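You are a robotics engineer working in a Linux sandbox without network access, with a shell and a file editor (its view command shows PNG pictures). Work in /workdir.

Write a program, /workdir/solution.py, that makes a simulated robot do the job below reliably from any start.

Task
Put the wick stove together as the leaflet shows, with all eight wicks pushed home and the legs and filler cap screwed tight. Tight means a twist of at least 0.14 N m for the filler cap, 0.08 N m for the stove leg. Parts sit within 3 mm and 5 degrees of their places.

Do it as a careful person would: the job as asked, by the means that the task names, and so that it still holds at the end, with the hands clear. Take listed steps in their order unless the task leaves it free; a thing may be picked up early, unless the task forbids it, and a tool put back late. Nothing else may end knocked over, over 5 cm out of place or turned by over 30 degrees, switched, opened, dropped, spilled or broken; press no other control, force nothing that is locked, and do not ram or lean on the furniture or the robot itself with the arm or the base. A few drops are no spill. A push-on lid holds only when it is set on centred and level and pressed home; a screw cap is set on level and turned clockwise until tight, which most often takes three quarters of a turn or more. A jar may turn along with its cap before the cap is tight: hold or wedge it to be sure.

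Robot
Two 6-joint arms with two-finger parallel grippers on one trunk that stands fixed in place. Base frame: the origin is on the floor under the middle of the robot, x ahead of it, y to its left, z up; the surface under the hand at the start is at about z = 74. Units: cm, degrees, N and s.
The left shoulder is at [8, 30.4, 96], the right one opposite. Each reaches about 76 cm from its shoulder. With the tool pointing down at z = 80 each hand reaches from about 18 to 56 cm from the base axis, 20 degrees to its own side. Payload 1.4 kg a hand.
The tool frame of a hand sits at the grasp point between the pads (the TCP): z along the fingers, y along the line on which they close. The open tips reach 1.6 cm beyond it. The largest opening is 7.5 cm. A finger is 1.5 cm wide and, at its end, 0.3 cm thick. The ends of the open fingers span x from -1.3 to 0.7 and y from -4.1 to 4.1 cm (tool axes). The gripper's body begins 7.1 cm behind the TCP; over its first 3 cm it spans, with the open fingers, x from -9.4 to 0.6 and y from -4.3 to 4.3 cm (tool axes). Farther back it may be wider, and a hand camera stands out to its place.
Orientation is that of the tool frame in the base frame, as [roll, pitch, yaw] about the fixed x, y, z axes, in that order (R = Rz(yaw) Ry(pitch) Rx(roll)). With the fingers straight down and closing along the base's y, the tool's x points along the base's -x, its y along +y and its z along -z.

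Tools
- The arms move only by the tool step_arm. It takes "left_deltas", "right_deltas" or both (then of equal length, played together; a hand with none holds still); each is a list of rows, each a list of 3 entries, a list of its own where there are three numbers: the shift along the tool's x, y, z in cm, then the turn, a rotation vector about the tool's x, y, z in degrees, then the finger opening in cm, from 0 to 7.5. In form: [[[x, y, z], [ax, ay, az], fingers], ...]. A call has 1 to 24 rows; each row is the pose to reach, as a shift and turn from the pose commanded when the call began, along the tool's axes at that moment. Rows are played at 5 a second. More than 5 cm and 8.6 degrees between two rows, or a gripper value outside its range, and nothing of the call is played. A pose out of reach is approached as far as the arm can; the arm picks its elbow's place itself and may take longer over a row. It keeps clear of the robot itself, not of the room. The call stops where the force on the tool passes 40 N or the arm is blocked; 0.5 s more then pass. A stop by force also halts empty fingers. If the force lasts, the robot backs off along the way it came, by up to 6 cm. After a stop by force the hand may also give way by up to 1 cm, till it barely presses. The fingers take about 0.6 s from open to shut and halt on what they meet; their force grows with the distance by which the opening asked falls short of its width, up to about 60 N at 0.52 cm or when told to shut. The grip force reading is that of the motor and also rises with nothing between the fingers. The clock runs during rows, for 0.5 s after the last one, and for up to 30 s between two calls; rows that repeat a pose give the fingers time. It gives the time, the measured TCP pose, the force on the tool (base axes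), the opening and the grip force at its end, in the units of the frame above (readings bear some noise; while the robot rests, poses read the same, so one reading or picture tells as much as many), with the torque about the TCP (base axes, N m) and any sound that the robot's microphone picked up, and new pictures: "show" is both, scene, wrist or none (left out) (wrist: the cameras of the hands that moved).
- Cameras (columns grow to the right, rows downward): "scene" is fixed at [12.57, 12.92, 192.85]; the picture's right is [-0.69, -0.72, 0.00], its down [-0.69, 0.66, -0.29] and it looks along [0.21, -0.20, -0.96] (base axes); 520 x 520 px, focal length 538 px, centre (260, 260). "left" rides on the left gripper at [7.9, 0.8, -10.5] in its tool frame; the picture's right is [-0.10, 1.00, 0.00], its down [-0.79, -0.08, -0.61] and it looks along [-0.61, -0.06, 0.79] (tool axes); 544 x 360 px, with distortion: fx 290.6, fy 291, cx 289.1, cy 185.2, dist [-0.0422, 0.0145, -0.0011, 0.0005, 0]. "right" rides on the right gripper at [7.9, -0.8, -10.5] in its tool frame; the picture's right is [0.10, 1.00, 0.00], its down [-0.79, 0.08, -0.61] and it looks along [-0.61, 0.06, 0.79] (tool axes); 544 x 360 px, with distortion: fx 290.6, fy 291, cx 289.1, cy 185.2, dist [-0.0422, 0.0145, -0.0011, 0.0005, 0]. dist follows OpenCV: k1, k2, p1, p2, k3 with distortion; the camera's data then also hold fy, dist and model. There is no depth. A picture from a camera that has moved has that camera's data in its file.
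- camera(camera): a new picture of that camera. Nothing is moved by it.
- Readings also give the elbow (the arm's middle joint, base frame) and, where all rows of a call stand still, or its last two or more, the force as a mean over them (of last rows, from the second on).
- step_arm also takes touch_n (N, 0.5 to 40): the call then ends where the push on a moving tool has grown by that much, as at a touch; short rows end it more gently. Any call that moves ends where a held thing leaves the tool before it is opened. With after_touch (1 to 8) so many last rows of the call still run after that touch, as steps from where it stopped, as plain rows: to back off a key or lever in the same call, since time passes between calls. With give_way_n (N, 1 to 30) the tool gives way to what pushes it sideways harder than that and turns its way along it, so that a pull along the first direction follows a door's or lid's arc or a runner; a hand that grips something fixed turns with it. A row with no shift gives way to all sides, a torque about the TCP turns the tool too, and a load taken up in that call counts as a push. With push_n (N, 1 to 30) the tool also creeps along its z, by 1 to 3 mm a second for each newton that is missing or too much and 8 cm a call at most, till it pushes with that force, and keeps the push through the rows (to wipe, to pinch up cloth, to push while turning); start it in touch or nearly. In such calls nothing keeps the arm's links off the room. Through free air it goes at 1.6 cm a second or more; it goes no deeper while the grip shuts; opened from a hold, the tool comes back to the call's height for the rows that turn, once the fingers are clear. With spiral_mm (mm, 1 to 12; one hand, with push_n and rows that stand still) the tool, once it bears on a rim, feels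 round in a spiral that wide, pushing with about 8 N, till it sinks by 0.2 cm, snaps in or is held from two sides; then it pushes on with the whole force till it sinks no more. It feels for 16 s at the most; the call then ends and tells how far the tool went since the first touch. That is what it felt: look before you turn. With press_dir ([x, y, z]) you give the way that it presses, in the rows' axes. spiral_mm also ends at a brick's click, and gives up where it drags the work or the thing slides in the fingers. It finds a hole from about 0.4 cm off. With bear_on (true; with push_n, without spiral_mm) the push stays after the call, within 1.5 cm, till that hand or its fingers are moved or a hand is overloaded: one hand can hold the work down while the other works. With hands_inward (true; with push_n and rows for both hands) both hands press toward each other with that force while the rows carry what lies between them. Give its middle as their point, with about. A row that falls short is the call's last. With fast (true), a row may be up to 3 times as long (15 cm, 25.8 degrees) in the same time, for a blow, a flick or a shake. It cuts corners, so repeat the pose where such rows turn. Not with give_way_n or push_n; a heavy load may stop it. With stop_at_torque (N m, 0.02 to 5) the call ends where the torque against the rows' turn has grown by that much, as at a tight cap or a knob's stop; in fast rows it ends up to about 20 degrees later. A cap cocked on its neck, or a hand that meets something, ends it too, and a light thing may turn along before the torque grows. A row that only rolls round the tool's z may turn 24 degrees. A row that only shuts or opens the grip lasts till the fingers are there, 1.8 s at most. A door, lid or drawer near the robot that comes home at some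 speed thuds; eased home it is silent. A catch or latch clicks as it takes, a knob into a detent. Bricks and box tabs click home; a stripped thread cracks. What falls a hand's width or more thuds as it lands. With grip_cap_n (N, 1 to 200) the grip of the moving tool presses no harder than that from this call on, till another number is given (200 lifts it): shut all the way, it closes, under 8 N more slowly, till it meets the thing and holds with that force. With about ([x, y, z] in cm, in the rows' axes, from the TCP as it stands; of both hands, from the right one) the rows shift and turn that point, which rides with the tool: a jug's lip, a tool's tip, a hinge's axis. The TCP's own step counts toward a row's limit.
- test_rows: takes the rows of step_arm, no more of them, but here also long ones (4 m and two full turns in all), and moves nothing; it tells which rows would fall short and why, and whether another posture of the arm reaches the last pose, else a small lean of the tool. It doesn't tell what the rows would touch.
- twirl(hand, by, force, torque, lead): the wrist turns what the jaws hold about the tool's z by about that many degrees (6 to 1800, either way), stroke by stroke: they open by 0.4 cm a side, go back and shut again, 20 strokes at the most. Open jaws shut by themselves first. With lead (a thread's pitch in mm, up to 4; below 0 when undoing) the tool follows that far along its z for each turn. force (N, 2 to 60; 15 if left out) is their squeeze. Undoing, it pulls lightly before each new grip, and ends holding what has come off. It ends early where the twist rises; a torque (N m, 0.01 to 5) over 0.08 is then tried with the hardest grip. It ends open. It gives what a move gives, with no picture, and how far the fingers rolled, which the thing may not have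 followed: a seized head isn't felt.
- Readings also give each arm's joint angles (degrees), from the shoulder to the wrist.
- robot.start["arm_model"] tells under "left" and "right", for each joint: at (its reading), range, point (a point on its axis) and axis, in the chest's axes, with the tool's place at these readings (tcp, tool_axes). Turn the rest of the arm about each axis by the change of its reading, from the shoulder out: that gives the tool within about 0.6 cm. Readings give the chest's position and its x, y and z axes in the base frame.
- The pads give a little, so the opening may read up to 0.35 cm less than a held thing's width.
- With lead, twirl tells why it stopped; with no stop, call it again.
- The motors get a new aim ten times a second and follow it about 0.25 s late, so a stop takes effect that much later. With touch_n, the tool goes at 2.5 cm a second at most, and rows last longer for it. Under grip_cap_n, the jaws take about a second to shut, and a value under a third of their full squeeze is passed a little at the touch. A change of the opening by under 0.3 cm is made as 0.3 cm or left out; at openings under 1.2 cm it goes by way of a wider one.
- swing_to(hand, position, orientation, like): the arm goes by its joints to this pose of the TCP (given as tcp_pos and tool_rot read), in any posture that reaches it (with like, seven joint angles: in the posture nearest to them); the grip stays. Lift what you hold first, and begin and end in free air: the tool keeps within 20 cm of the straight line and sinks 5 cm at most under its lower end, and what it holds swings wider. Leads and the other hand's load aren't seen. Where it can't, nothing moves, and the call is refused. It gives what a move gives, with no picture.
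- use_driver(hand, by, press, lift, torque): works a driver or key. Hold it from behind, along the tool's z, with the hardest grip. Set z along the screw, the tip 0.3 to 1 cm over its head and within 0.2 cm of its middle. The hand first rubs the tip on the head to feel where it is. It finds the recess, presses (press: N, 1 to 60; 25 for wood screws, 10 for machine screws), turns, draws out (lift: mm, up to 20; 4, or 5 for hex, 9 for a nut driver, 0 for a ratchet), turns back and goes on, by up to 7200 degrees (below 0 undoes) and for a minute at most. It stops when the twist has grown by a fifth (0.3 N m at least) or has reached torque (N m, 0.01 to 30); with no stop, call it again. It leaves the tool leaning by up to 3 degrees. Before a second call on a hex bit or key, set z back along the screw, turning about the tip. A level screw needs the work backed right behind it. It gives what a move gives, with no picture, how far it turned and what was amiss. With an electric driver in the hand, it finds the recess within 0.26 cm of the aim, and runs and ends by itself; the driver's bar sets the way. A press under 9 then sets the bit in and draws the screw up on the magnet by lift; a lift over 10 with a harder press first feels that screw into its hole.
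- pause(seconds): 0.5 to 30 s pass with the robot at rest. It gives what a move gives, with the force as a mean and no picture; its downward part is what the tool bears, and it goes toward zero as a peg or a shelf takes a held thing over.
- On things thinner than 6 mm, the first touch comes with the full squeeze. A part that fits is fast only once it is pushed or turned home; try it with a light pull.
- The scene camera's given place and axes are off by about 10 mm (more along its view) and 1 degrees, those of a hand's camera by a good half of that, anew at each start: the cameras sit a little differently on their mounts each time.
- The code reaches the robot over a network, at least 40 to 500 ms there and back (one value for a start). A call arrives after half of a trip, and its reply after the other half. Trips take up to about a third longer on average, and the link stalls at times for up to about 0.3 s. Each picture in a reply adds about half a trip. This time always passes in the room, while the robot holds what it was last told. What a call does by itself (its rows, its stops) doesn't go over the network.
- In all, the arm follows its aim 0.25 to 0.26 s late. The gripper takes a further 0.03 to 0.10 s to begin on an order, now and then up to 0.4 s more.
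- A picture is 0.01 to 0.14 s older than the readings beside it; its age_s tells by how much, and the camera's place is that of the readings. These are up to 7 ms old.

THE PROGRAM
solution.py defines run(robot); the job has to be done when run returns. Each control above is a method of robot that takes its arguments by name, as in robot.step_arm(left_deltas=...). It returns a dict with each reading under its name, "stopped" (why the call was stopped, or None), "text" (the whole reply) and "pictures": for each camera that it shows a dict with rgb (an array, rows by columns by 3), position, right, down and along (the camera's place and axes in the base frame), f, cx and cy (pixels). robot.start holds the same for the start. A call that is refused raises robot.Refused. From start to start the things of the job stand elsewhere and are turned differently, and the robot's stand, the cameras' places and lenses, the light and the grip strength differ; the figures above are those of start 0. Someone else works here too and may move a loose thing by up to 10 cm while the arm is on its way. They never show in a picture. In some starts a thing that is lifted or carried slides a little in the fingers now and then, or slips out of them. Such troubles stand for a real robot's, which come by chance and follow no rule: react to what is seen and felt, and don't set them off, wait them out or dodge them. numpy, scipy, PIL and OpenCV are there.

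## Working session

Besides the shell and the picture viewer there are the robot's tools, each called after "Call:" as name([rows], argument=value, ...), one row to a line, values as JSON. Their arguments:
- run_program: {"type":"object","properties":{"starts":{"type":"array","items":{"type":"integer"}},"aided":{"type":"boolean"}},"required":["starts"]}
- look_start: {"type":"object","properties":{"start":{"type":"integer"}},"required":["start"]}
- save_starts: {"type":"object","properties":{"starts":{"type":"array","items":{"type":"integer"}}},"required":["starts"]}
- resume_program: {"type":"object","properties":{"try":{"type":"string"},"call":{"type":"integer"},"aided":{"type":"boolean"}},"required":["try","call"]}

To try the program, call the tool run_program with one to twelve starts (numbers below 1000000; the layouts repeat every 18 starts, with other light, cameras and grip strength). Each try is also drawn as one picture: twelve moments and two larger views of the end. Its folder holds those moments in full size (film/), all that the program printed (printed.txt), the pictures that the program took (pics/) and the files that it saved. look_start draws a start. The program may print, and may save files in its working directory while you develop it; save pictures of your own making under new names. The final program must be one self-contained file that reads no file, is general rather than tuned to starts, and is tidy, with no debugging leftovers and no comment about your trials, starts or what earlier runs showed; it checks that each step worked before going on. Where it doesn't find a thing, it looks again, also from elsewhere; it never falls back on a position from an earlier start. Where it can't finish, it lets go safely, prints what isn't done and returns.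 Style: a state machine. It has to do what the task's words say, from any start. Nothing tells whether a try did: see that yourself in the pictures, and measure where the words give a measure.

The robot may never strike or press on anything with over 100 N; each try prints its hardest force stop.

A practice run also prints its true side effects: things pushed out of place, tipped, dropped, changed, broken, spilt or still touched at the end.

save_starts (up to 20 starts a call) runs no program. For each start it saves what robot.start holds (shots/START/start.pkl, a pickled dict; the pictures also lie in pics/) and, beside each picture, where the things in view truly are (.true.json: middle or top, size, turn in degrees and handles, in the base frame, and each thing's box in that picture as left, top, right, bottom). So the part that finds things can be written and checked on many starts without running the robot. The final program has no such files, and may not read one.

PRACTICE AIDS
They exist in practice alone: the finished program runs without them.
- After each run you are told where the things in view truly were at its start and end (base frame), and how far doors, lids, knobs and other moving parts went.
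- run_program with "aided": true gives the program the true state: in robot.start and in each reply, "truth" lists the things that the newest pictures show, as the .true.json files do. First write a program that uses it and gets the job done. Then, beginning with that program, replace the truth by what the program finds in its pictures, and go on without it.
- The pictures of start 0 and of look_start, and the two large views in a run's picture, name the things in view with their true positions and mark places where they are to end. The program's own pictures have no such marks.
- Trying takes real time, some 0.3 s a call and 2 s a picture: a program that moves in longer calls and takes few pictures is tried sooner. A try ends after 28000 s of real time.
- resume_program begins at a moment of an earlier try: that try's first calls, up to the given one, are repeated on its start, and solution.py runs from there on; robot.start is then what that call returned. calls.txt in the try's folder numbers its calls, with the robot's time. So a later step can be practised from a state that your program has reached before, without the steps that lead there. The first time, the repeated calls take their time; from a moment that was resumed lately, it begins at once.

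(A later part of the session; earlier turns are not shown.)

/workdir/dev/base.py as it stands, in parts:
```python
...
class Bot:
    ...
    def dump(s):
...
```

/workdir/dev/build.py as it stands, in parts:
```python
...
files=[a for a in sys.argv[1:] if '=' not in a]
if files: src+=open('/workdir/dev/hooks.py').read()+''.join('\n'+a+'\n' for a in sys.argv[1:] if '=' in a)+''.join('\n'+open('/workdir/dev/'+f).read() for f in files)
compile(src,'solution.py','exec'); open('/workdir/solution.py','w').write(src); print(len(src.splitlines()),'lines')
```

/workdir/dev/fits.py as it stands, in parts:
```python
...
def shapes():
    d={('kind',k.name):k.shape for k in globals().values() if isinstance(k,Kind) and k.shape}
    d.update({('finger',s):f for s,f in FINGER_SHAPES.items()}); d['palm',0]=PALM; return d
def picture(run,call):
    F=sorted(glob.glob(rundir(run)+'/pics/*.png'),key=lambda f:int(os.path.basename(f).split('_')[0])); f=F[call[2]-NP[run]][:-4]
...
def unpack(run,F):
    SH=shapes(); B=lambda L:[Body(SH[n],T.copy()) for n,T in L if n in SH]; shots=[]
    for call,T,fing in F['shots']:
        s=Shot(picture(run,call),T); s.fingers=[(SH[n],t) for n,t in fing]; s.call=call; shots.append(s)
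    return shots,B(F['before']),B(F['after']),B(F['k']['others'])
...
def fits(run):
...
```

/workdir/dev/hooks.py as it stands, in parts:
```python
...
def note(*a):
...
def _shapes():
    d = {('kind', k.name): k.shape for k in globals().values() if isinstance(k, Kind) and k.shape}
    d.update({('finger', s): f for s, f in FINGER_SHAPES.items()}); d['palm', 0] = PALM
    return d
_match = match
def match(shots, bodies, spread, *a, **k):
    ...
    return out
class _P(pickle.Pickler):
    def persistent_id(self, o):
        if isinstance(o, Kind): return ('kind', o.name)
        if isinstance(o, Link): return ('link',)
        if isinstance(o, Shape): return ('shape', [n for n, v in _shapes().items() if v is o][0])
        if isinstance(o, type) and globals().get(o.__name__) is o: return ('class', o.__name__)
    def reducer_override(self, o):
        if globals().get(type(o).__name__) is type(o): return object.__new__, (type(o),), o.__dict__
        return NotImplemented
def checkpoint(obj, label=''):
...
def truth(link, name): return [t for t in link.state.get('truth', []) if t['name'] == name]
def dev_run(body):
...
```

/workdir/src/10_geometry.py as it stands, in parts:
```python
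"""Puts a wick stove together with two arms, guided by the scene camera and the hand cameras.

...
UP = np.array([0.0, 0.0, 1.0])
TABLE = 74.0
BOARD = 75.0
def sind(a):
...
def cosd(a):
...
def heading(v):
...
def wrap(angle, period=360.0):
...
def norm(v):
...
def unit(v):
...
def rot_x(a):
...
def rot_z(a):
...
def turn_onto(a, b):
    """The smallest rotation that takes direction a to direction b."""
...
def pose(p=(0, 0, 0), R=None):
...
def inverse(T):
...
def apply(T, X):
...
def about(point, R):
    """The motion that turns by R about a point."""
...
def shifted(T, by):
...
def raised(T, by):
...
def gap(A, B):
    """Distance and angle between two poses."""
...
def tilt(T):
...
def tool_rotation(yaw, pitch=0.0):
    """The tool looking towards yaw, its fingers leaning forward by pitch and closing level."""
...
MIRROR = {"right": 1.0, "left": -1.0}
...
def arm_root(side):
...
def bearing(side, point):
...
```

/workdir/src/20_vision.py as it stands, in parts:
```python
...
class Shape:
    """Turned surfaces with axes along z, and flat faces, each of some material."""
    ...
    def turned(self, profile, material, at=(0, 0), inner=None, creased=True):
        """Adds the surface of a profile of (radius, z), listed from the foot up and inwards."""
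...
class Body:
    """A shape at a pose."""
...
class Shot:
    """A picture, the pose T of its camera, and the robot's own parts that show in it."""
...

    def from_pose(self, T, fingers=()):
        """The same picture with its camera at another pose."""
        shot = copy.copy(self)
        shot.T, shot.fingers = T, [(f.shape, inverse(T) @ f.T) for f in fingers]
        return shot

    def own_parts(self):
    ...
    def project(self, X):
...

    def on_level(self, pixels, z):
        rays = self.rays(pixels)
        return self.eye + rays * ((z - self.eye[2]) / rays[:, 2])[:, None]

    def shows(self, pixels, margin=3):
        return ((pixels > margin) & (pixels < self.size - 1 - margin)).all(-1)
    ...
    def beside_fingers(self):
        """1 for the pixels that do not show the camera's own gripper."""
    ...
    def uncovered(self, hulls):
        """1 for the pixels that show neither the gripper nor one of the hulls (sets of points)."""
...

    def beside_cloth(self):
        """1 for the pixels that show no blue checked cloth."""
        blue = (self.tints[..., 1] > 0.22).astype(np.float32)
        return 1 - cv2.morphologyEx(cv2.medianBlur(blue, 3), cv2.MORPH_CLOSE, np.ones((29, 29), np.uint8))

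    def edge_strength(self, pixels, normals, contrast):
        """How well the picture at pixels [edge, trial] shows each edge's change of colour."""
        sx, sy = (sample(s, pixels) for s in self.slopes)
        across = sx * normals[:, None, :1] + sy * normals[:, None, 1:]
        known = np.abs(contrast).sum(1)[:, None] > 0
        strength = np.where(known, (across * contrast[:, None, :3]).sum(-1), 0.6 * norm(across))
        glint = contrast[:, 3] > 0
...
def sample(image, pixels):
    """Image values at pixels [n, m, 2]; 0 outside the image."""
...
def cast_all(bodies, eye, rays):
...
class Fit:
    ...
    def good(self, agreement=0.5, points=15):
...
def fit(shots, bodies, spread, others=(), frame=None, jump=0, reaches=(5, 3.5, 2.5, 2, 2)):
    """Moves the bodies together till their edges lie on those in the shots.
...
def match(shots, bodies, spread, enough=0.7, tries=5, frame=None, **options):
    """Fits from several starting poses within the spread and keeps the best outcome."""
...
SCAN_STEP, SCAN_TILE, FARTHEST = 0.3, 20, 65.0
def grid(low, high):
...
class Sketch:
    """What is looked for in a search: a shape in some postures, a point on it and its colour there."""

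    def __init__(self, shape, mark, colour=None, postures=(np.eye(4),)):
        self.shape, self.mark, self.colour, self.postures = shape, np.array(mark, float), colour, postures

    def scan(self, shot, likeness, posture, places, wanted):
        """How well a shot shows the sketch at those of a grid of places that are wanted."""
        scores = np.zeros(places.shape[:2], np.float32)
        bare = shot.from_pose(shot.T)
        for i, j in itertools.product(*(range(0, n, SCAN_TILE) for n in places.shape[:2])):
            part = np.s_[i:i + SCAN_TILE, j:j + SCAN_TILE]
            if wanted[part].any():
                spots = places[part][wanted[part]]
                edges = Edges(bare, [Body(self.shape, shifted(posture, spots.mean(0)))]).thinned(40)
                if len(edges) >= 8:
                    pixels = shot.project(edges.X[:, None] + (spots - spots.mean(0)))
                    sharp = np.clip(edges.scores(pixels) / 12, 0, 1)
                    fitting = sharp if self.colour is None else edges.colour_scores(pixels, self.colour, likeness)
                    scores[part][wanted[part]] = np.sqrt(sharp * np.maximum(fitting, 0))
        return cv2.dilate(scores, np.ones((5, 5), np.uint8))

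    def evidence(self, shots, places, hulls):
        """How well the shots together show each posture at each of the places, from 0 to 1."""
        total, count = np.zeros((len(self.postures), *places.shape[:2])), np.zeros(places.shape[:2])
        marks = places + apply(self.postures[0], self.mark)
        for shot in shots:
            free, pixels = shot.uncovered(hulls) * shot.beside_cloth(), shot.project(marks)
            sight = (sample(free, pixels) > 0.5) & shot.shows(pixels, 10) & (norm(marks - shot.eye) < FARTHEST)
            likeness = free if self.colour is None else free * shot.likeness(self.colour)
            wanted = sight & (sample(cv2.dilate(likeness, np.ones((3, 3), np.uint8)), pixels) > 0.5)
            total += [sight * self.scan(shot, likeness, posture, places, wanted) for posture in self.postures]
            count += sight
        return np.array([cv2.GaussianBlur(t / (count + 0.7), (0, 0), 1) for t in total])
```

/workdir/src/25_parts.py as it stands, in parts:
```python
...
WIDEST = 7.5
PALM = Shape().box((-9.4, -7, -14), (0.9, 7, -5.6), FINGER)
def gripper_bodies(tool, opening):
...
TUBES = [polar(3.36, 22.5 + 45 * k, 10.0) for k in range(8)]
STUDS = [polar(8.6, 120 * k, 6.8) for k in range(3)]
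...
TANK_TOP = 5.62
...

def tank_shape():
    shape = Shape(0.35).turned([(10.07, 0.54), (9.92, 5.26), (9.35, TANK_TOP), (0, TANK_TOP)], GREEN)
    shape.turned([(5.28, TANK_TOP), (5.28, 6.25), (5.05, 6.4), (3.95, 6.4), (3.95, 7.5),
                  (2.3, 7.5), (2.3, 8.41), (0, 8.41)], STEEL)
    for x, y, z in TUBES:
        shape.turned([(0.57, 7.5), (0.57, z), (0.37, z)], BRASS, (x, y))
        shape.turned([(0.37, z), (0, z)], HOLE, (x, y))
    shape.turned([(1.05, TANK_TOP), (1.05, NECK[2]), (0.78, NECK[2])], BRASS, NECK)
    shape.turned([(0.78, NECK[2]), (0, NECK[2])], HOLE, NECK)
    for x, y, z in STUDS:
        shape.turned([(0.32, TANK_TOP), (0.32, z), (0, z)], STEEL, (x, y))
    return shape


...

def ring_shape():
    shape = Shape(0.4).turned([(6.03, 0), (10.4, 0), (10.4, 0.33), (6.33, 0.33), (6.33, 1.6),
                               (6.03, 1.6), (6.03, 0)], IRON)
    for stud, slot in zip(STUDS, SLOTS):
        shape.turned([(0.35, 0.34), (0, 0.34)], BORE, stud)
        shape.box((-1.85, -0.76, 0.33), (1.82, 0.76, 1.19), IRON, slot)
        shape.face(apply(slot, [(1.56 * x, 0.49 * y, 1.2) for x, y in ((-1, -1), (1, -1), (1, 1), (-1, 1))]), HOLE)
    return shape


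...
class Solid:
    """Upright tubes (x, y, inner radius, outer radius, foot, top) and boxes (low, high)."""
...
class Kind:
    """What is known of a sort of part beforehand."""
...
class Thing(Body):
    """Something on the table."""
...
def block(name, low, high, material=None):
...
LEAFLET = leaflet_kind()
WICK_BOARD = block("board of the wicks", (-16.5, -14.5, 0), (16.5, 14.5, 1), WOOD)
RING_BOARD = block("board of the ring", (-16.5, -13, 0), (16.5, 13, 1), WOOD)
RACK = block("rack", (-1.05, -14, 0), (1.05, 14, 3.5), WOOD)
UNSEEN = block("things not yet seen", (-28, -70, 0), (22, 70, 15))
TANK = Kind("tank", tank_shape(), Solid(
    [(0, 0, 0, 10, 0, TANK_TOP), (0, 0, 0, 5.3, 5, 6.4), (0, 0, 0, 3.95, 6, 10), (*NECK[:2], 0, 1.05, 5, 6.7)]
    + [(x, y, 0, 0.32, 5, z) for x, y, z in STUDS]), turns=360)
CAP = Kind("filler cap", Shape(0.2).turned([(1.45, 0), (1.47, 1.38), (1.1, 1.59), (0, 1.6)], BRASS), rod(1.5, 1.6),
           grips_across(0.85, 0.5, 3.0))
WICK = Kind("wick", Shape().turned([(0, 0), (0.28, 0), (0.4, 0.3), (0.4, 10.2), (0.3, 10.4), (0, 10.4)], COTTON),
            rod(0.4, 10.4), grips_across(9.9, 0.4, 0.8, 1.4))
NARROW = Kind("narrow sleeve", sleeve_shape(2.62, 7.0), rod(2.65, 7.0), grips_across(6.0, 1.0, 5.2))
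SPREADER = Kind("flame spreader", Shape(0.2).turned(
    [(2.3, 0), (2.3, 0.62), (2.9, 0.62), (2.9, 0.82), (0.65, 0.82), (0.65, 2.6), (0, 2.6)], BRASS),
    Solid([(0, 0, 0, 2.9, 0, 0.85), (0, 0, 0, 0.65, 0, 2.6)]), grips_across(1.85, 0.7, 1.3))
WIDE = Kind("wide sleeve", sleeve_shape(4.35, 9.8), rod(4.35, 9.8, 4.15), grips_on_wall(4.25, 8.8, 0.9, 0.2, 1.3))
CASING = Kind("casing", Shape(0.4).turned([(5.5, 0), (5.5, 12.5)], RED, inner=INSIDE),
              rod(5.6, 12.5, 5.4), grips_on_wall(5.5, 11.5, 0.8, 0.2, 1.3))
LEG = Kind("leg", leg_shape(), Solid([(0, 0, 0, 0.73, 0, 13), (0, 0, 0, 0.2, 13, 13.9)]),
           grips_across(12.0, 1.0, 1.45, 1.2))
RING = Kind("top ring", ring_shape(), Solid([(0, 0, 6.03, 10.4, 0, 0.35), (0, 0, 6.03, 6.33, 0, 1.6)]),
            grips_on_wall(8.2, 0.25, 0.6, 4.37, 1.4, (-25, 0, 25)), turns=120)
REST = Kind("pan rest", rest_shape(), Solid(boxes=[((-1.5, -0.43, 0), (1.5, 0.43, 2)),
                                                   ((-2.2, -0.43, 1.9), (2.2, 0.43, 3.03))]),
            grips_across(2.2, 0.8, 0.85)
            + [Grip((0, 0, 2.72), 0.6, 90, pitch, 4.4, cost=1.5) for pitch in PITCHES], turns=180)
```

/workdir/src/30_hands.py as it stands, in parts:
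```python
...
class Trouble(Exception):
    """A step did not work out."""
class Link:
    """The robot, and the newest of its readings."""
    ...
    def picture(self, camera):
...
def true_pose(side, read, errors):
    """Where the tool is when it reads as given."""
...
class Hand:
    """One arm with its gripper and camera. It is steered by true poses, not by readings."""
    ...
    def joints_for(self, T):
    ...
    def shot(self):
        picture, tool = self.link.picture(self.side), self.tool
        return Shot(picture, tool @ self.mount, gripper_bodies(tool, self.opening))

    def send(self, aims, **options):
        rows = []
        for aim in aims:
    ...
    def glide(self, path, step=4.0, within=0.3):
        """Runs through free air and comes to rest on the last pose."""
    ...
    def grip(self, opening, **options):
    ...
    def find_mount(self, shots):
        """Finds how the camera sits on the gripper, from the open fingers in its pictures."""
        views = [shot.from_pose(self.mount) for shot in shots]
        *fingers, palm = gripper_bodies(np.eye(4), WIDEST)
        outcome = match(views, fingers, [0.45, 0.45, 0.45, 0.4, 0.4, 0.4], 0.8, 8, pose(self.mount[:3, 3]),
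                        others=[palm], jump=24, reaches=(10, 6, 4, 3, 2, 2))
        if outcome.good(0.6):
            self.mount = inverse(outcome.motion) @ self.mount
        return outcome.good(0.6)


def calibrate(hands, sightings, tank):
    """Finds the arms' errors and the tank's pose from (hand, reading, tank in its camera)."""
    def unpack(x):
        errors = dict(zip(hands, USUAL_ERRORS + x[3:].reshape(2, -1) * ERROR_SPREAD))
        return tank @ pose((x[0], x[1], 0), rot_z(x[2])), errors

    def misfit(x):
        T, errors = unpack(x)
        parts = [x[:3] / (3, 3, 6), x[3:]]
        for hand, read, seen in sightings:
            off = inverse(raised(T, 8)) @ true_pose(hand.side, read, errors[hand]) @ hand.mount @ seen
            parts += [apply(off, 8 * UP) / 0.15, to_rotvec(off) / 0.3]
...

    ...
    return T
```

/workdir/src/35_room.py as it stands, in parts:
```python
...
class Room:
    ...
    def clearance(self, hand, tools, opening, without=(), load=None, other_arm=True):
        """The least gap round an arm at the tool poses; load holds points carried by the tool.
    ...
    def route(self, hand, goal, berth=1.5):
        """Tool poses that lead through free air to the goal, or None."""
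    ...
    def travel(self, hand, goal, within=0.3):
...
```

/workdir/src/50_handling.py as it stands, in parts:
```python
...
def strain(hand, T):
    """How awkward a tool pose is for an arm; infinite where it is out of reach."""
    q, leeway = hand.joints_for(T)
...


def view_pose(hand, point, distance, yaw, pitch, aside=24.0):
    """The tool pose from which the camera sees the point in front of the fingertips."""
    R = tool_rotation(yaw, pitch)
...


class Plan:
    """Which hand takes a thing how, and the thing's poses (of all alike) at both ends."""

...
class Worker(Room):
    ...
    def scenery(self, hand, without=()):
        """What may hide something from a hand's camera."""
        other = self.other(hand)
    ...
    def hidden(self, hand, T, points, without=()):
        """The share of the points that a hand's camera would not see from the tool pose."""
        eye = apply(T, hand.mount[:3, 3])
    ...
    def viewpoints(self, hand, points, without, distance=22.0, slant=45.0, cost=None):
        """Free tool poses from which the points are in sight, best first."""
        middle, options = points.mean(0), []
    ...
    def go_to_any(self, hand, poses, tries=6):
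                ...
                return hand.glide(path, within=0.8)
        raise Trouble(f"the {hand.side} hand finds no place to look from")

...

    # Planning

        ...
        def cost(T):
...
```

View /tmp/a.png

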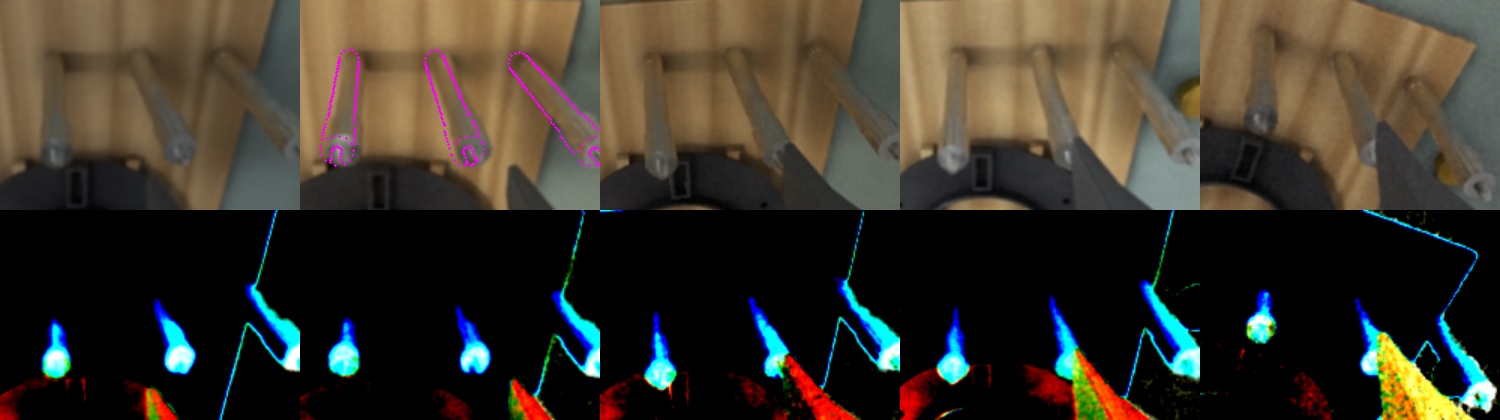

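```bash
cd /workdir && python3 - <<'E'
p='src/10_geometry.py'; s=open(p).read()
s=s.replace("guided by the scene camera and the hand cameras.","guided by the cameras on their hands.")
open(p,'w').write(s)

p='src/20_vision.py'; s=open(p).read()
s=s.replace('''    def from_pose(self, T, fingers=()):
        """The same picture with its camera at another pose."""
        shot = copy.copy(self)
        shot.T, shot.fingers = T, [(f.shape, inverse(T) @ f.T) for f in fingers]
        return shot
''','''    def from_pose(self, T, fingers=None):
        """The same picture with its camera at another pose."""
        shot = copy.copy(self)
        shot.T = T
        if fingers is not None:
            shot.fingers = [(f.shape, inverse(T) @ f.T) for f in fingers]
        return shot
''')
s=s.replace("bare = shot.from_pose(shot.T)","bare = shot.from_pose(shot.T, ())")
s=s.replace('''    def on_level(self, pixels, z):
        rays = self.rays(pixels)
        return self.eye + rays * ((z - self.eye[2]) / rays[:, 2])[:, None]

''','')
s=s.replace('''    def beside_cloth(self):
        """1 for the pixels that show no blue checked cloth."""
        blue = (self.tints[..., 1] > 0.22).astype(np.float32)
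        return 1 - cv2.morphologyEx(cv2.medianBlur(blue, 3), cv2.MORPH_CLOSE, np.ones((29, 29), np.uint8))
''','''    def beside_cloth(self):
        """1 for the pixels that show no blue checked cloth."""
        blue = (self.tints[..., 1] > 0.22).astype(np.float32)
        return 1 - cv2.morphologyEx(cv2.medianBlur(blue, 3), cv2.MORPH_CLOSE, np.ones((29, 29), np.uint8))

    def sight(self, points, free):
        """How well each of a grid of points can be made out, from 0 to 1."""
        pixels, distance = self.project(points), norm(points - self.eye)
        clear = (sample(free, pixels) > 0.5) & self.shows(pixels, 10) & (distance < FARTHEST)
        return clear * np.minimum(1, 32 / distance) ** 2
''')
s=s.replace('''            free, pixels = shot.uncovered(hulls) * shot.beside_cloth(), shot.project(marks)
            sight = (sample(free, pixels) > 0.5) & shot.shows(pixels, 10) & (norm(marks - shot.eye) < FARTHEST)
            likeness = free if self.colour is None else free * shot.likeness(self.colour)
            wanted = sight & (sample(cv2.dilate(likeness, np.ones((3, 3), np.uint8)), pixels) > 0.5)
''','''            free = shot.uncovered(hulls) * shot.beside_cloth()
            sight = shot.sight(marks, free)
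            likeness = free if self.colour is None else free * shot.likeness(self.colour)
            wanted = sight * sample(cv2.dilate(likeness, np.ones((3, 3), np.uint8)), shot.project(marks)) > 0.1
''')
s=s.replace("t / (count + 0.7)","t / (count + 0.5)")
s=s.replace('''    def __init__(self, shape, mark, colour=None, postures=(np.eye(4),)):
        self.shape, self.mark, self.colour, self.postures = shape, np.array(mark, float), colour, postures
''','''    def __init__(self, shape, mark, colour=None, turns=(0,), posture=np.eye(4), least=0.3):
        self.shape, self.mark, self.colour, self.least = shape, np.array(mark, float), colour, least
        self.postures = [pose(R=rot_z(a)) @ posture for a in turns]
''')
open(p,'w').write(s)

p='src/25_parts.py'; s=open(p).read()
s=s.replace('''def ring_shape():
    shape = Shape(0.4).turned([(6.03, 0), (10.4, 0), (10.4, 0.33), (6.33, 0.33), (6.33, 1.6),
                               (6.03, 1.6), (6.03, 0)], IRON)
''','''def plain_ring_shape():
    return Shape(0.4).turned([(6.03, 0), (10.4, 0), (10.4, 0.33), (6.33, 0.33), (6.33, 1.6),
                              (6.03, 1.6), (6.03, 0)], IRON)


def ring_shape():
    shape = plain_ring_shape()
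''')
s=s.replace('''def tank_shape():
    shape = Shape(0.35).turned([(10.07, 0.54), (9.92, 5.26), (9.35, TANK_TOP), (0, TANK_TOP)], GREEN)
    shape.turned([(5.28, TANK_TOP), (5.28, 6.25), (5.05, 6.4), (3.95, 6.4), (3.95, 7.5),
                  (2.3, 7.5), (2.3, 8.41), (0, 8.41)], STEEL)
''','''def plain_tank_shape():
    shape = Shape(0.35).turned([(10.07, 0.54), (9.92, 5.26), (9.35, TANK_TOP), (0, TANK_TOP)], GREEN)
    return shape.turned([(5.28, TANK_TOP), (5.28, 6.25), (5.05, 6.4), (3.95, 6.4), (3.95, 7.5),
                         (2.3, 7.5), (2.3, 8.41), (0, 8.41)], STEEL)


def tank_shape():
    shape = plain_tank_shape()
''')
s=s.replace('''UNSEEN = block("things not yet seen", (-28, -70, 0), (22, 70, 15))\n''','''UNSEEN = Kind("things not yet seen", None, Solid(boxes=[((-28, -70, 0), (22, 70, 15)), ((15, -30, 0), (35, 30, 31))]))\n''')
s+='''
COUNTS = {CASING: 1, WIDE: 1, NARROW: 1, SPREADER: 1, WICK: 8, LEG: 3, RING: 1, CAP: 1, REST: 3}
RACK_ON_BOARD = pose((-14.0, 0.25, 1.0))
RACK_HOLES = [pose((0, 3.5 * (3.5 - k), 0)) for k in range(8)]


def lying(height, middle):
    """The posture of a part on its side, with its axis at a height and its middle over the place."""
    return pose(height * UP, rot_x(90)) @ pose(-middle * UP)


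SKETCHES = {
    TANK: [Sketch(plain_tank_shape(), (-6.5, 3.5, TANK_TOP), GREEN, least=0.15)],
    LEAFLET: [Sketch(LEAFLET.shape, (2, 0, 5), None, range(-12, 13, 2), least=0.1)],
    WICK_BOARD: [Sketch(WICK_BOARD.shape, (0, 0, 1), None, (-2, 0, 2), least=0.15)],
    RING_BOARD: [Sketch(RING_BOARD.shape, (0, 0, 1), None, (-2, 0, 2), least=0.15)],
    CASING: [Sketch(Shape(0.4).turned([(5.5, 0), (5.5, 12.5)], RED), (0, 0, 7), RED, least=0.2)],
    WIDE: [Sketch(WIDE.shape, (0, 0, 7), least=0.27)],
    NARROW: [Sketch(NARROW.shape, (0, 0, 5), least=0.35)],
    SPREADER: [Sketch(SPREADER.shape, (0, 0, 1), BRASS)],
    WICK: [Sketch(Shape().turned([(0.4, 3.8), (0.4, 10.3), (0, 10.4)], COTTON, creased=False), (0, 0, 9), COTTON)],
    LEG: [Sketch(Shape(0.2).turned([(0.73, 12.3), (0.73, 13), (0, 13)], COTTON), (0, 0, 13), COTTON)],
    RING: [Sketch(plain_ring_shape(), (-8.3, 0, 0.3), IRON, posture=pose(1.2 * UP))],
    CAP: [Sketch(CAP.shape, (0, 0, 1), BRASS, least=0.25)],
    REST: [Sketch(REST.shape, (0, 0, 3.03), LIT, range(0, 180, 15), least=0.4),
           Sketch(REST.shape, (0, 0.42, 1.7), LIT, range(0, 360, 20), lying(0.43, 1.7), least=0.4)]}
'''
open(p,'w').write(s)

p='src/30_hands.py'; s=open(p).read()
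s=s.replace('''        picture, tool = self.link.picture(self.side), self.tool
        return Shot(picture, tool @ self.mount, gripper_bodies(tool, self.opening))
''','''        picture, tool = self.link.picture(self.side), self.tool
        shot = Shot(picture, tool @ self.mount, gripper_bodies(tool, self.opening))
        shot.taken = self, self.read, self.opening
        return shot
''')
s=s.replace("views = [shot.from_pose(self.mount) for shot in shots]","views = [shot.from_pose(self.mount, ()) for shot in shots]")
s=s.replace('''def calibrate(hands''','''def reposed(shot):
    """A shot, with its camera placed by what is now known of the arm."""
    hand, read, opening = shot.taken
    tool = true_pose(hand.side, read, hand.errors)
    return shot.from_pose(tool @ hand.mount, gripper_bodies(tool, opening))


def calibrate(hands''')
open(p,'w').write(s)

s=open('src/50_handling.py').read()
i=s.index("class Plan:"); j=s.index("    # Planning")
open('dev/old_50.py','w').write(s)
E
cat > src/40_looking.py <<'E'
# ---------------------------------------------------------------------------------------------
# Finding and measuring things
# ---------------------------------------------------------------------------------------------

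NEARLY_SHUT = 1.3
FLAT = 0.01  # the spread of what a level surface settles


def strain(hand, T):
    """How awkward a tool pose is for an arm; infinite where it is out of reach."""
    q, leeway = hand.joints_for(T)
    if leeway < 3:
        return np.inf
    return max(0, 15 - leeway) / 4 + (q[5] / 60) ** 2 + ((q[4] - 90) / 35) ** 2


def view_pose(hand, point, distance, yaw, pitch, aside=24.0):
    """The tool pose from which the camera sees the point in front of the fingertips."""
    R = tool_rotation(yaw, pitch)
    return pose(point - R @ (hand.mount[:3, 3] + distance * np.array([-sind(aside), 0, cosd(aside)])), R)


def facing(T):
    """The direction, in plan, in which a tool looks."""
    return heading(T[:3, 2] - T[:3, 0])


def levelled(T):
    return pose((T[0, 3], T[1, 3], TABLE), rot_z(heading(T[:3, 0])))


class Looker(Room):
    """The room, with the means to find out what is in it."""

    def __init__(self, link):
        super().__init__([Hand(link, "left"), Hand(link, "right")])
        self.tank, self.boards, self.blanks = None, [], []
        self.chance = np.random.default_rng(0)

    def loose(self, kind):
        return [t for t in self.things if t.kind is kind and not t.fitted]

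    def missing(self, kind):
        return COUNTS[kind] - sum(t.kind is kind for t in self.things)

    def nearest_hand(self, point):
        return min(self.hands, key=lambda hand: norm(arm_root(hand.side) - point))

    def level(self, points):
        """The height of the table or the board under each of the points."""
        inside = np.reshape(points, (-1, 3)) * (1, 1, 0) + (0, 0, TABLE + 0.5)
        on_board = np.zeros(len(inside), bool)
        for board in self.boards:
            on_board |= board.kind.solid.distance(apply(inverse(board.T), inside)) < 0
        return np.where(on_board, BOARD, TABLE).reshape(np.shape(points)[:-1])

    def ground(self, middle, before, behind, aside):
        """A grid of places on the table and the boards."""
        front = min([board.place[0] - 22 for board in self.boards], default=0)
        places = grid((max(front, middle[0] - before), middle[1] - aside), (middle[0] + behind, middle[1] + aside))
        places[..., 2] = self.level(places)
        return places

    def hulls(self):
        return [apply(t.T, t.kind.hull) for t in self.things if t.shape and t.kind not in (RACK, WICK_BOARD, RING_BOARD)]

    def scenery(self, hand, without=()):
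        """What may hide something from a hand's camera."""
        other = self.other(hand)
        things = [t for t in self.things if t.shape and t not in without]
        return things + gripper_bodies(other.tool, other.opening)

    # Where to look from

    def park(self, hand):
        side = -MIRROR[hand.side]
        goal = pose((22, side * 52, 103), tool_rotation(side * 45, 10))
        if gap(hand.tool, goal)[0] > 3:
            self.travel(hand, goal, 1.0)

    def hidden(self, hand, T, points, without=()):
        """The share of the points that a hand's camera would not see from the tool pose."""
        eye = apply(T, hand.mount[:3, 3])
        bodies = self.scenery(hand, without) + gripper_bodies(T, WIDEST)
        return np.mean(cast_all(bodies, eye, unit(points - eye))[0] < norm(points - eye) - 0.8)

    def viewpoints(self, hand, points, without, distance, slant, cost):
        """Free tool poses from which the points are in sight, best first."""
        middle, options = points.mean(0), []
        for far, yaw, pitch in itertools.product((0, 4, 9, 15), range(-90, 91, 18), range(0, 61, 10)):
            T = view_pose(hand, middle, distance + far, bearing(hand.side, middle) + yaw, pitch)
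            price = strain(hand, T) + far / 4 + ((pitch + 24 - slant) / 15) ** 2
            if price < np.inf:
                options.append((price + cost(T), len(options), T, False))
        heapq.heapify(options)
        while options and options[0][0] < np.inf:
            price, index, T, checked = heapq.heappop(options)
            if checked:
                yield T
            elif self.clearance(hand, [T], WIDEST) > 2.0:
                heapq.heappush(options, (price + 15 * self.hidden(hand, T, points, without), index, T, True))

    def go_to_any(self, hand, poses, tries=6):
        for T in itertools.islice(poses, tries):
            path = self.route(hand, T)
            if path is not None:
                return hand.glide(path, within=0.8)
        raise Trouble(f"the {hand.side} hand finds no place to look from")

    def sweep(self, hand, places, count):
        """Takes pictures, each from where most is in sight of the places seen least so far."""
        self.park(self.other(hand))
        hand.grip(NEARLY_SHUT)
        stride = max(1, min(places.shape[:2]) // 14)
        points = np.vstack([places[::stride, ::stride] + z * UP for z in (1, 9)])
        model, hulls, views = hand.shot(), self.hulls(), []
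        model.beside_fingers()
        for target in self.chance.choice(points.reshape(-1, 3), 900):
            distance, turn, pitch = self.chance.uniform((24, -100, -15), (50, 100, 35))
            T = view_pose(hand, target, distance, bearing(hand.side, target) + turn, pitch)
            if len(views) < 200 and strain(hand, T) < 4 and self.clearance(hand, [T], NEARLY_SHUT) > 2.5:
                view = model.from_pose(T @ hand.mount)
                views.append((T, view.sight(points, view.uncovered(hulls))))
        chosen, seen, shots = [], 0.0, []
        while views and len(chosen) < count:
            T, sight = max(views, key=lambda view: (view[1] * np.exp(-1.2 * seen)).sum())
            views = [view for view in views if gap(view[0] @ hand.mount, T @ hand.mount)[0] > 8]
            chosen.append(T)
            seen = seen + sight
        while chosen:
            T = chosen.pop(int(np.argmin([np.dot(gap(hand.tool, T), (1, 0.4)) for T in chosen])))
            path = self.route(hand, T)
            if path is not None:
                hand.glide(path, within=0.8)
                shots.append(hand.shot())
        return shots

    # What the pictures show

    def spot(self, kind, shots, places, count=1):
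        """Adds up to so many things of a kind that the shots show at the places."""
        sketches = [(sketch, T) for sketch in SKETCHES[kind] for T in sketch.postures]
        scores = np.vstack([s.evidence(shots, places, self.hulls()) - s.least for s in SKETCHES[kind]])
        best, found = scores.max(0), []
        for other, place in self.blanks:
            best[(norm(places - place) < 2) & (other is kind)] = 0
        while len(found) < count and best.max() > 0:
            index = np.unravel_index(best.argmax(), best.shape)
            sketch, posture = sketches[scores[:, index[0], index[1]].argmax()]
            thing = Thing(kind, shifted(posture, places[index]))
            best[norm((places - places[index])[..., :2]) < 2.4] = 0
            rivals = [t for t in self.things if t.kind in COUNTS or t is self.tank]
            if kind not in COUNTS or self.distance(thing.middle[None] + UP, rivals)[0] > 0.3:
                self.measure(thing, sketch, shots)
                self.things.append(thing)
                found.append(thing)
        return found

    def freedom(self, thing, shift, turn):
        """How far a thing may be from its believed pose, by the way in which it rests."""
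        foot = apply(thing.T, thing.kind.hull)
        foot = foot[foot[:, 2] < foot[:, 2].min() + 0.7]
        rim = thing.middle + (foot - thing.middle) * (1 + 0.5 / thing.kind.radius)
        leaning = thing.kind in COUNTS and thing.kind is not RING and np.ptp(self.level(rim)) > 0
        rise, lean = (0.5, turn) if leaning or 3 < tilt(thing.T) < 80 else (0.15, 0.3)
        return np.array([shift, shift, rise, lean, lean, FLAT if thing.kind.round and tilt(thing.T) < 45 else turn])

    def measure(self, thing, sketch, shots):
        """Fits a thing that was just spotted to the shots that show it best."""
        marks, hulls = apply(thing.T, thing.kind.hull)[None], self.hulls()
        shots = sorted(shots, key=lambda shot: -shot.sight(marks, shot.uncovered(hulls)).mean())
        shots = shots[:3 if thing.kind in COUNTS else 6]
        others = [t for t in self.things if t.shape]
        if thing.kind in (TANK, RING):
            body = Body(sketch.shape, thing.T)
            match(shots, [body], [0.7, 0.7, 0.5, 2, 2, FLAT], others=others, jump=8)
            trials = [Body(thing.shape, body.T @ pose(R=rot_z(a))) for a in range(0, 360 // len(thing.kind.turns), 10)]
            marks = [fit(shots[:1], [trial], [0.3, 0.3, 0.3, 1, 1, 6], others, reaches=(6, 4, 2)) for trial in trials]
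            thing.T = trials[int(np.argmax([mark.agreement for mark in marks]))].T
        return match(shots, [thing], self.freedom(thing, 0.6, 8), 0.7, 3, pose(thing.middle), others=others, jump=6)

    def search(self, kind, middle):
        """Looks for a missing thing: round the middle, then all over the table."""
        hand = self.nearest_hand(middle)
        wide = self.ground(self.tank.place, 30, 28, 62)
        halves = {h: np.array_split(wide, 2, 1)[h.side == "left"] for h in self.hands}
        for hand, places, views in ((hand, self.ground(middle, 13, 13, 13), 3), (hand, halves[hand], 6),
                                    (self.other(hand), halves[self.other(hand)], 6)):
            if self.spot(kind, self.sweep(hand, places, views), places, self.missing(kind)):
                return
        raise Trouble(f"no {kind.name} is to be found")

    # The first survey

    def find_tank(self):
        middle = np.array([46.0, 8.0, TABLE])
        self.things = [Thing(UNSEEN, pose(middle - (7, 0, 0)))]
        for hand, aside in itertools.product(self.hands, (20, 35)):
            for shot in self.sweep(hand, self.ground(middle, 14, 16, aside), 2):
                for tank in self.spot(TANK, [shot], self.ground(middle, 22, 24, aside + 10)):
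                    if match([shot], [tank], [1, 1, 1, 3, 3, 3], frame=pose(tank.middle), jump=10).good(0.65, 100):
                        tank.T, tank.fitted = levelled(about(shot.eye, turn_onto(tank.T[:3, 2], UP)) @ tank.T), True
                        self.tank, self.things = tank, [tank, Thing(UNSEEN, pose(tank.place))]
                        return
                    self.things.remove(tank)
        raise Trouble("no tank is to be found")

    def circle_tank(self, hand):
        """Pictures of the tank from several sides."""
        self.park(self.other(hand))
        hand.asked, points, shots = WIDEST, apply(self.tank.T, TUBES + STUDS), []
        for turn, slant, distance in ((-45, 35, 24), (-30, 60, 24), (0, 35, 28), (30, 60, 24), (45, 35, 24)):
            yaw = bearing(hand.side, self.tank.place) - MIRROR[hand.side] * turn
            self.go_to_any(hand, self.viewpoints(hand, points, [self.tank], distance, slant,
                                                 lambda T: (wrap(facing(T) - yaw) / 15) ** 2))
            shots.append(hand.shot())
        return shots

    def measure_arms(self, shots):
        """Calibrates both arms on the shots that show the tank."""
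        sightings = []
        for shot in map(reposed, shots):
            body = Body(TANK.shape, self.tank.T)
            if shot.shows(shot.project(self.tank.middle), 20) and match(
                    [shot], [body], [1, 1, 1, 3, 3, 3], 0.75, 6, raised(body.T, 8), jump=60,
                    reaches=(8, 5, 3.5, 2.5, 2, 2)).good(0.68, 150):
                sightings.append((*shot.taken[:2], inverse(shot.T) @ body.T))
        if any(sum(hand is seer for seer, _, _ in sightings) < 3 for hand in self.hands):
            raise Trouble("the tank is not seen well enough to calibrate the arms")
        self.tank.T = calibrate(self.hands, sightings, self.tank.T)

    def survey(self):
        """Finds the tank, calibrates the arms, and finds all that stands on the table."""
        self.boards, shots = [], []
        self.find_tank()
        for hand in self.hands:
            shots += self.circle_tank(hand)
            if not hand.find_mount(shots[-5:]):
                raise Trouble(f"the {hand.side} camera does not show its fingers")
            shots += self.sweep(hand, self.ground(self.tank.place - (0, 24 * MIRROR[hand.side], 0), 22, 20, 28), 6)
        self.measure_arms(shots)
        self.take_stock([reposed(shot) for shot in shots])

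    def take_stock(self, shots):
        centre, unseen = self.tank.place, self.things.pop()
        for kind, x, y in ((RING_BOARD, 0, 27), (WICK_BOARD, 0, -29), (LEAFLET, 21, 0)):
            found = self.spot(kind, shots, grid(centre + (x - 12, y - 12, 0), centre + (x + 12, y + 12, 0)))
            if not found:
                self.things.append(unseen)
                raise Trouble(f"the {kind.name} is not to be found")
            found[0].T = levelled(found[0].T)
            self.boards += found * (kind is not LEAFLET)
        rack = Thing(RACK, self.boards[1].T @ RACK_ON_BOARD)
        self.things += [rack] + [Thing(WICK, rack.T @ hole) for hole in RACK_HOLES]
        places = self.ground(centre, 30, 26, 56)
        for attempt in range(3):
            for kind in filter(self.missing, COUNTS):
                self.spot(kind, shots, places, self.missing(kind))
            if attempt == 2 or not any(self.missing(kind) for kind in COUNTS if kind is not REST):
                return
            self.things.append(unseen)
            for hand, half in zip(self.hands, np.array_split(places, 2, 1)[::-1]):
                shots += self.sweep(hand, half, 3)
            self.things.remove(unseen)

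    # The stove as a landmark

    def anchored(self, hand, loose=1.0):
        """A picture whose camera pose is set right by the stove, and whether enough of that showed."""
        shot = hand.shot()
        stove = [t for t in self.things if t.fitted]
        bodies = [Body(t.shape, t.T) for t in stove]
        spread = loose * np.array([0.4, 0.4, 0.4, 0.6, 0.6, 0.8])
        outcome = match([shot], bodies, spread, 0.66, 3, raised(self.tank.T, 9), others=self.scenery(hand, stove),
                        jump=int(10 * loose))
        if outcome.good(0.5, 40):
            shot.T = inverse(outcome.motion) @ shot.T
        return shot, outcome.good(0.5, 40)
E
mv src/50_handling.py dev/old_50.py
cat > dev/x3.py <<'E'
# survey only
def survey_data(robot):
    link = Link(robot); w = Looker(link)
    try: w.survey()
    finally:
        for t in w.things: note('THING', t.kind.name, t.middle, round(tilt(t.T)), round(heading(t.T[:3, 0])))
    checkpoint(w, 'surveyed'); pickle.dump(robot.start['truth'], open('truth.pkl', 'wb'))
run = dev_run(survey_data)
E
python3 - <<'E'
p='/workdir/dev/hooks.py'; s=open(p).read()
s=s.replace("d['palm', 0] = PALM\n","d['palm', 0] = PALM\n    d.update({('sketch', k.name + str(i)): x.shape for k, L in SKETCHES.items() for i, x in enumerate(L) if x.shape is not k.shape})\n")
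s=s.replace("class _P(",'''_evidence = Sketch.evidence
def _ev(self, shots, places, hulls):
    t = time.time(); E = _evidence(self, shots, places, hulls); best = E.max(0); out = []
    for k in range(4):
        i = np.unravel_index(best.argmax(), best.shape); out.append(f'{best[i]:.2f}@{places[i][0]:.0f},{places[i][1]:.0f}'); best[norm((places - places[i])[..., :2]) < 3] = 0
    note('   EV', [k.name for k, L in SKETCHES.items() if self in L][0], len(shots), *out, '%.1fs' % (time.time() - t)); return E
Sketch.evidence = _ev
class _P(''')
open(p,'w').write(s)
p='/workdir/dev/fits.py'; s=open(p).read()
s=s.replace("d['palm',0]=PALM; return d","d['palm',0]=PALM\n    d.update({('sketch',k.name+str(i)):x.shape for k,L in SKETCHES.items() for i,x in enumerate(L) if x.shape is not k.shape}); return d").replace("Shot(picture(run,call),T)","Shot(picture(run,call),T,())")
open(p,'w').write(s)
E
python3 dev/build.py x3.py
```

```text
1612 lines
```

Call:
run_program(starts=[7], aided=true)

```text
start 7: the program ran to its end; ended at 84 s after 56 calls; force stops 0; side effects: none; picture: runs/018_start7/film.png
truly, at the start (base frame, cm): stove tank middle [49.2, 9.1, 79.0], turned -83.0 degrees; cotton wick middle [35.5, -8.8, 80.2], turned -90.0 degrees; cotton wick middle [35.5, -12.3, 80.2], turned -90.0 degrees; cotton wick middle [35.5, -15.8, 80.2], turned -90.0 degrees; cotton wick middle [35.5, -19.3, 80.2], turned -90.0 degrees; cotton wick middle [35.5, -22.8, 80.2], turned -90.0 degrees; cotton wick middle [35.5, -26.3, 80.2], turned -90.0 degrees; cotton wick middle [35.5, -29.8, 80.2], turned -90.0 degrees; cotton wick middle [35.5, -33.3, 80.2], turned -90.0 degrees; narrow pierced sleeve middle [47.2, -7.4, 78.5], turned 8.0 degrees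; flame spreader middle [44.5, -19.0, 76.3], turned -90.0 degrees; wide pierced sleeve middle [58.7, -18.8, 79.9], turned -167.0 degrees; burner casing middle [59.1, -32.7, 81.2], turned 177.0 degrees; top ring middle [53.6, 35.8, 77.0], turned -88.0 degrees; pan rest middle [45.8, -37.9, 75.5], turned -81.0 degrees; pan rest middle [37.3, -39.1, 75.5], turned -173.0 degrees
truly, at the end (base frame, cm): stove tank middle [49.2, 9.1, 79.0], turned -83.0 degrees; cotton wick middle [35.5, -8.8, 80.2], turned -90.0 degrees; cotton wick middle [35.5, -12.3, 80.2], turned -90.0 degrees; cotton wick middle [35.5, -15.8, 80.2], turned -90.0 degrees; cotton wick middle [35.5, -19.3, 80.2], turned -90.0 degrees; cotton wick middle [35.5, -22.8, 80.2], turned -90.0 degrees; cotton wick middle [35.5, -26.3, 80.2], turned -90.0 degrees; cotton wick middle [35.5, -29.8, 80.2], turned -90.0 degrees; cotton wick middle [35.5, -33.3, 80.2], turned -90.0 degrees; narrow pierced sleeve middle [47.2, -7.4, 78.5], turned 8.0 degrees; flame spreader middle [44.5, -19.0, 76.3], turned -90.0 degrees; wide pierced sleeve middle [58.7, -18.8, 79.9], turned -167.0 degrees; burner casing middle [59.1, -32.7, 81.2], turned 177.0 degrees; top ring middle [53.6, 35.8, 77.0], turned -88.0 degrees; pan rest middle [45.8, -37.9, 75.5], turned -81.0 degrees; pan rest middle [37.3, -39.1, 75.5], turned -173.0 degrees
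```

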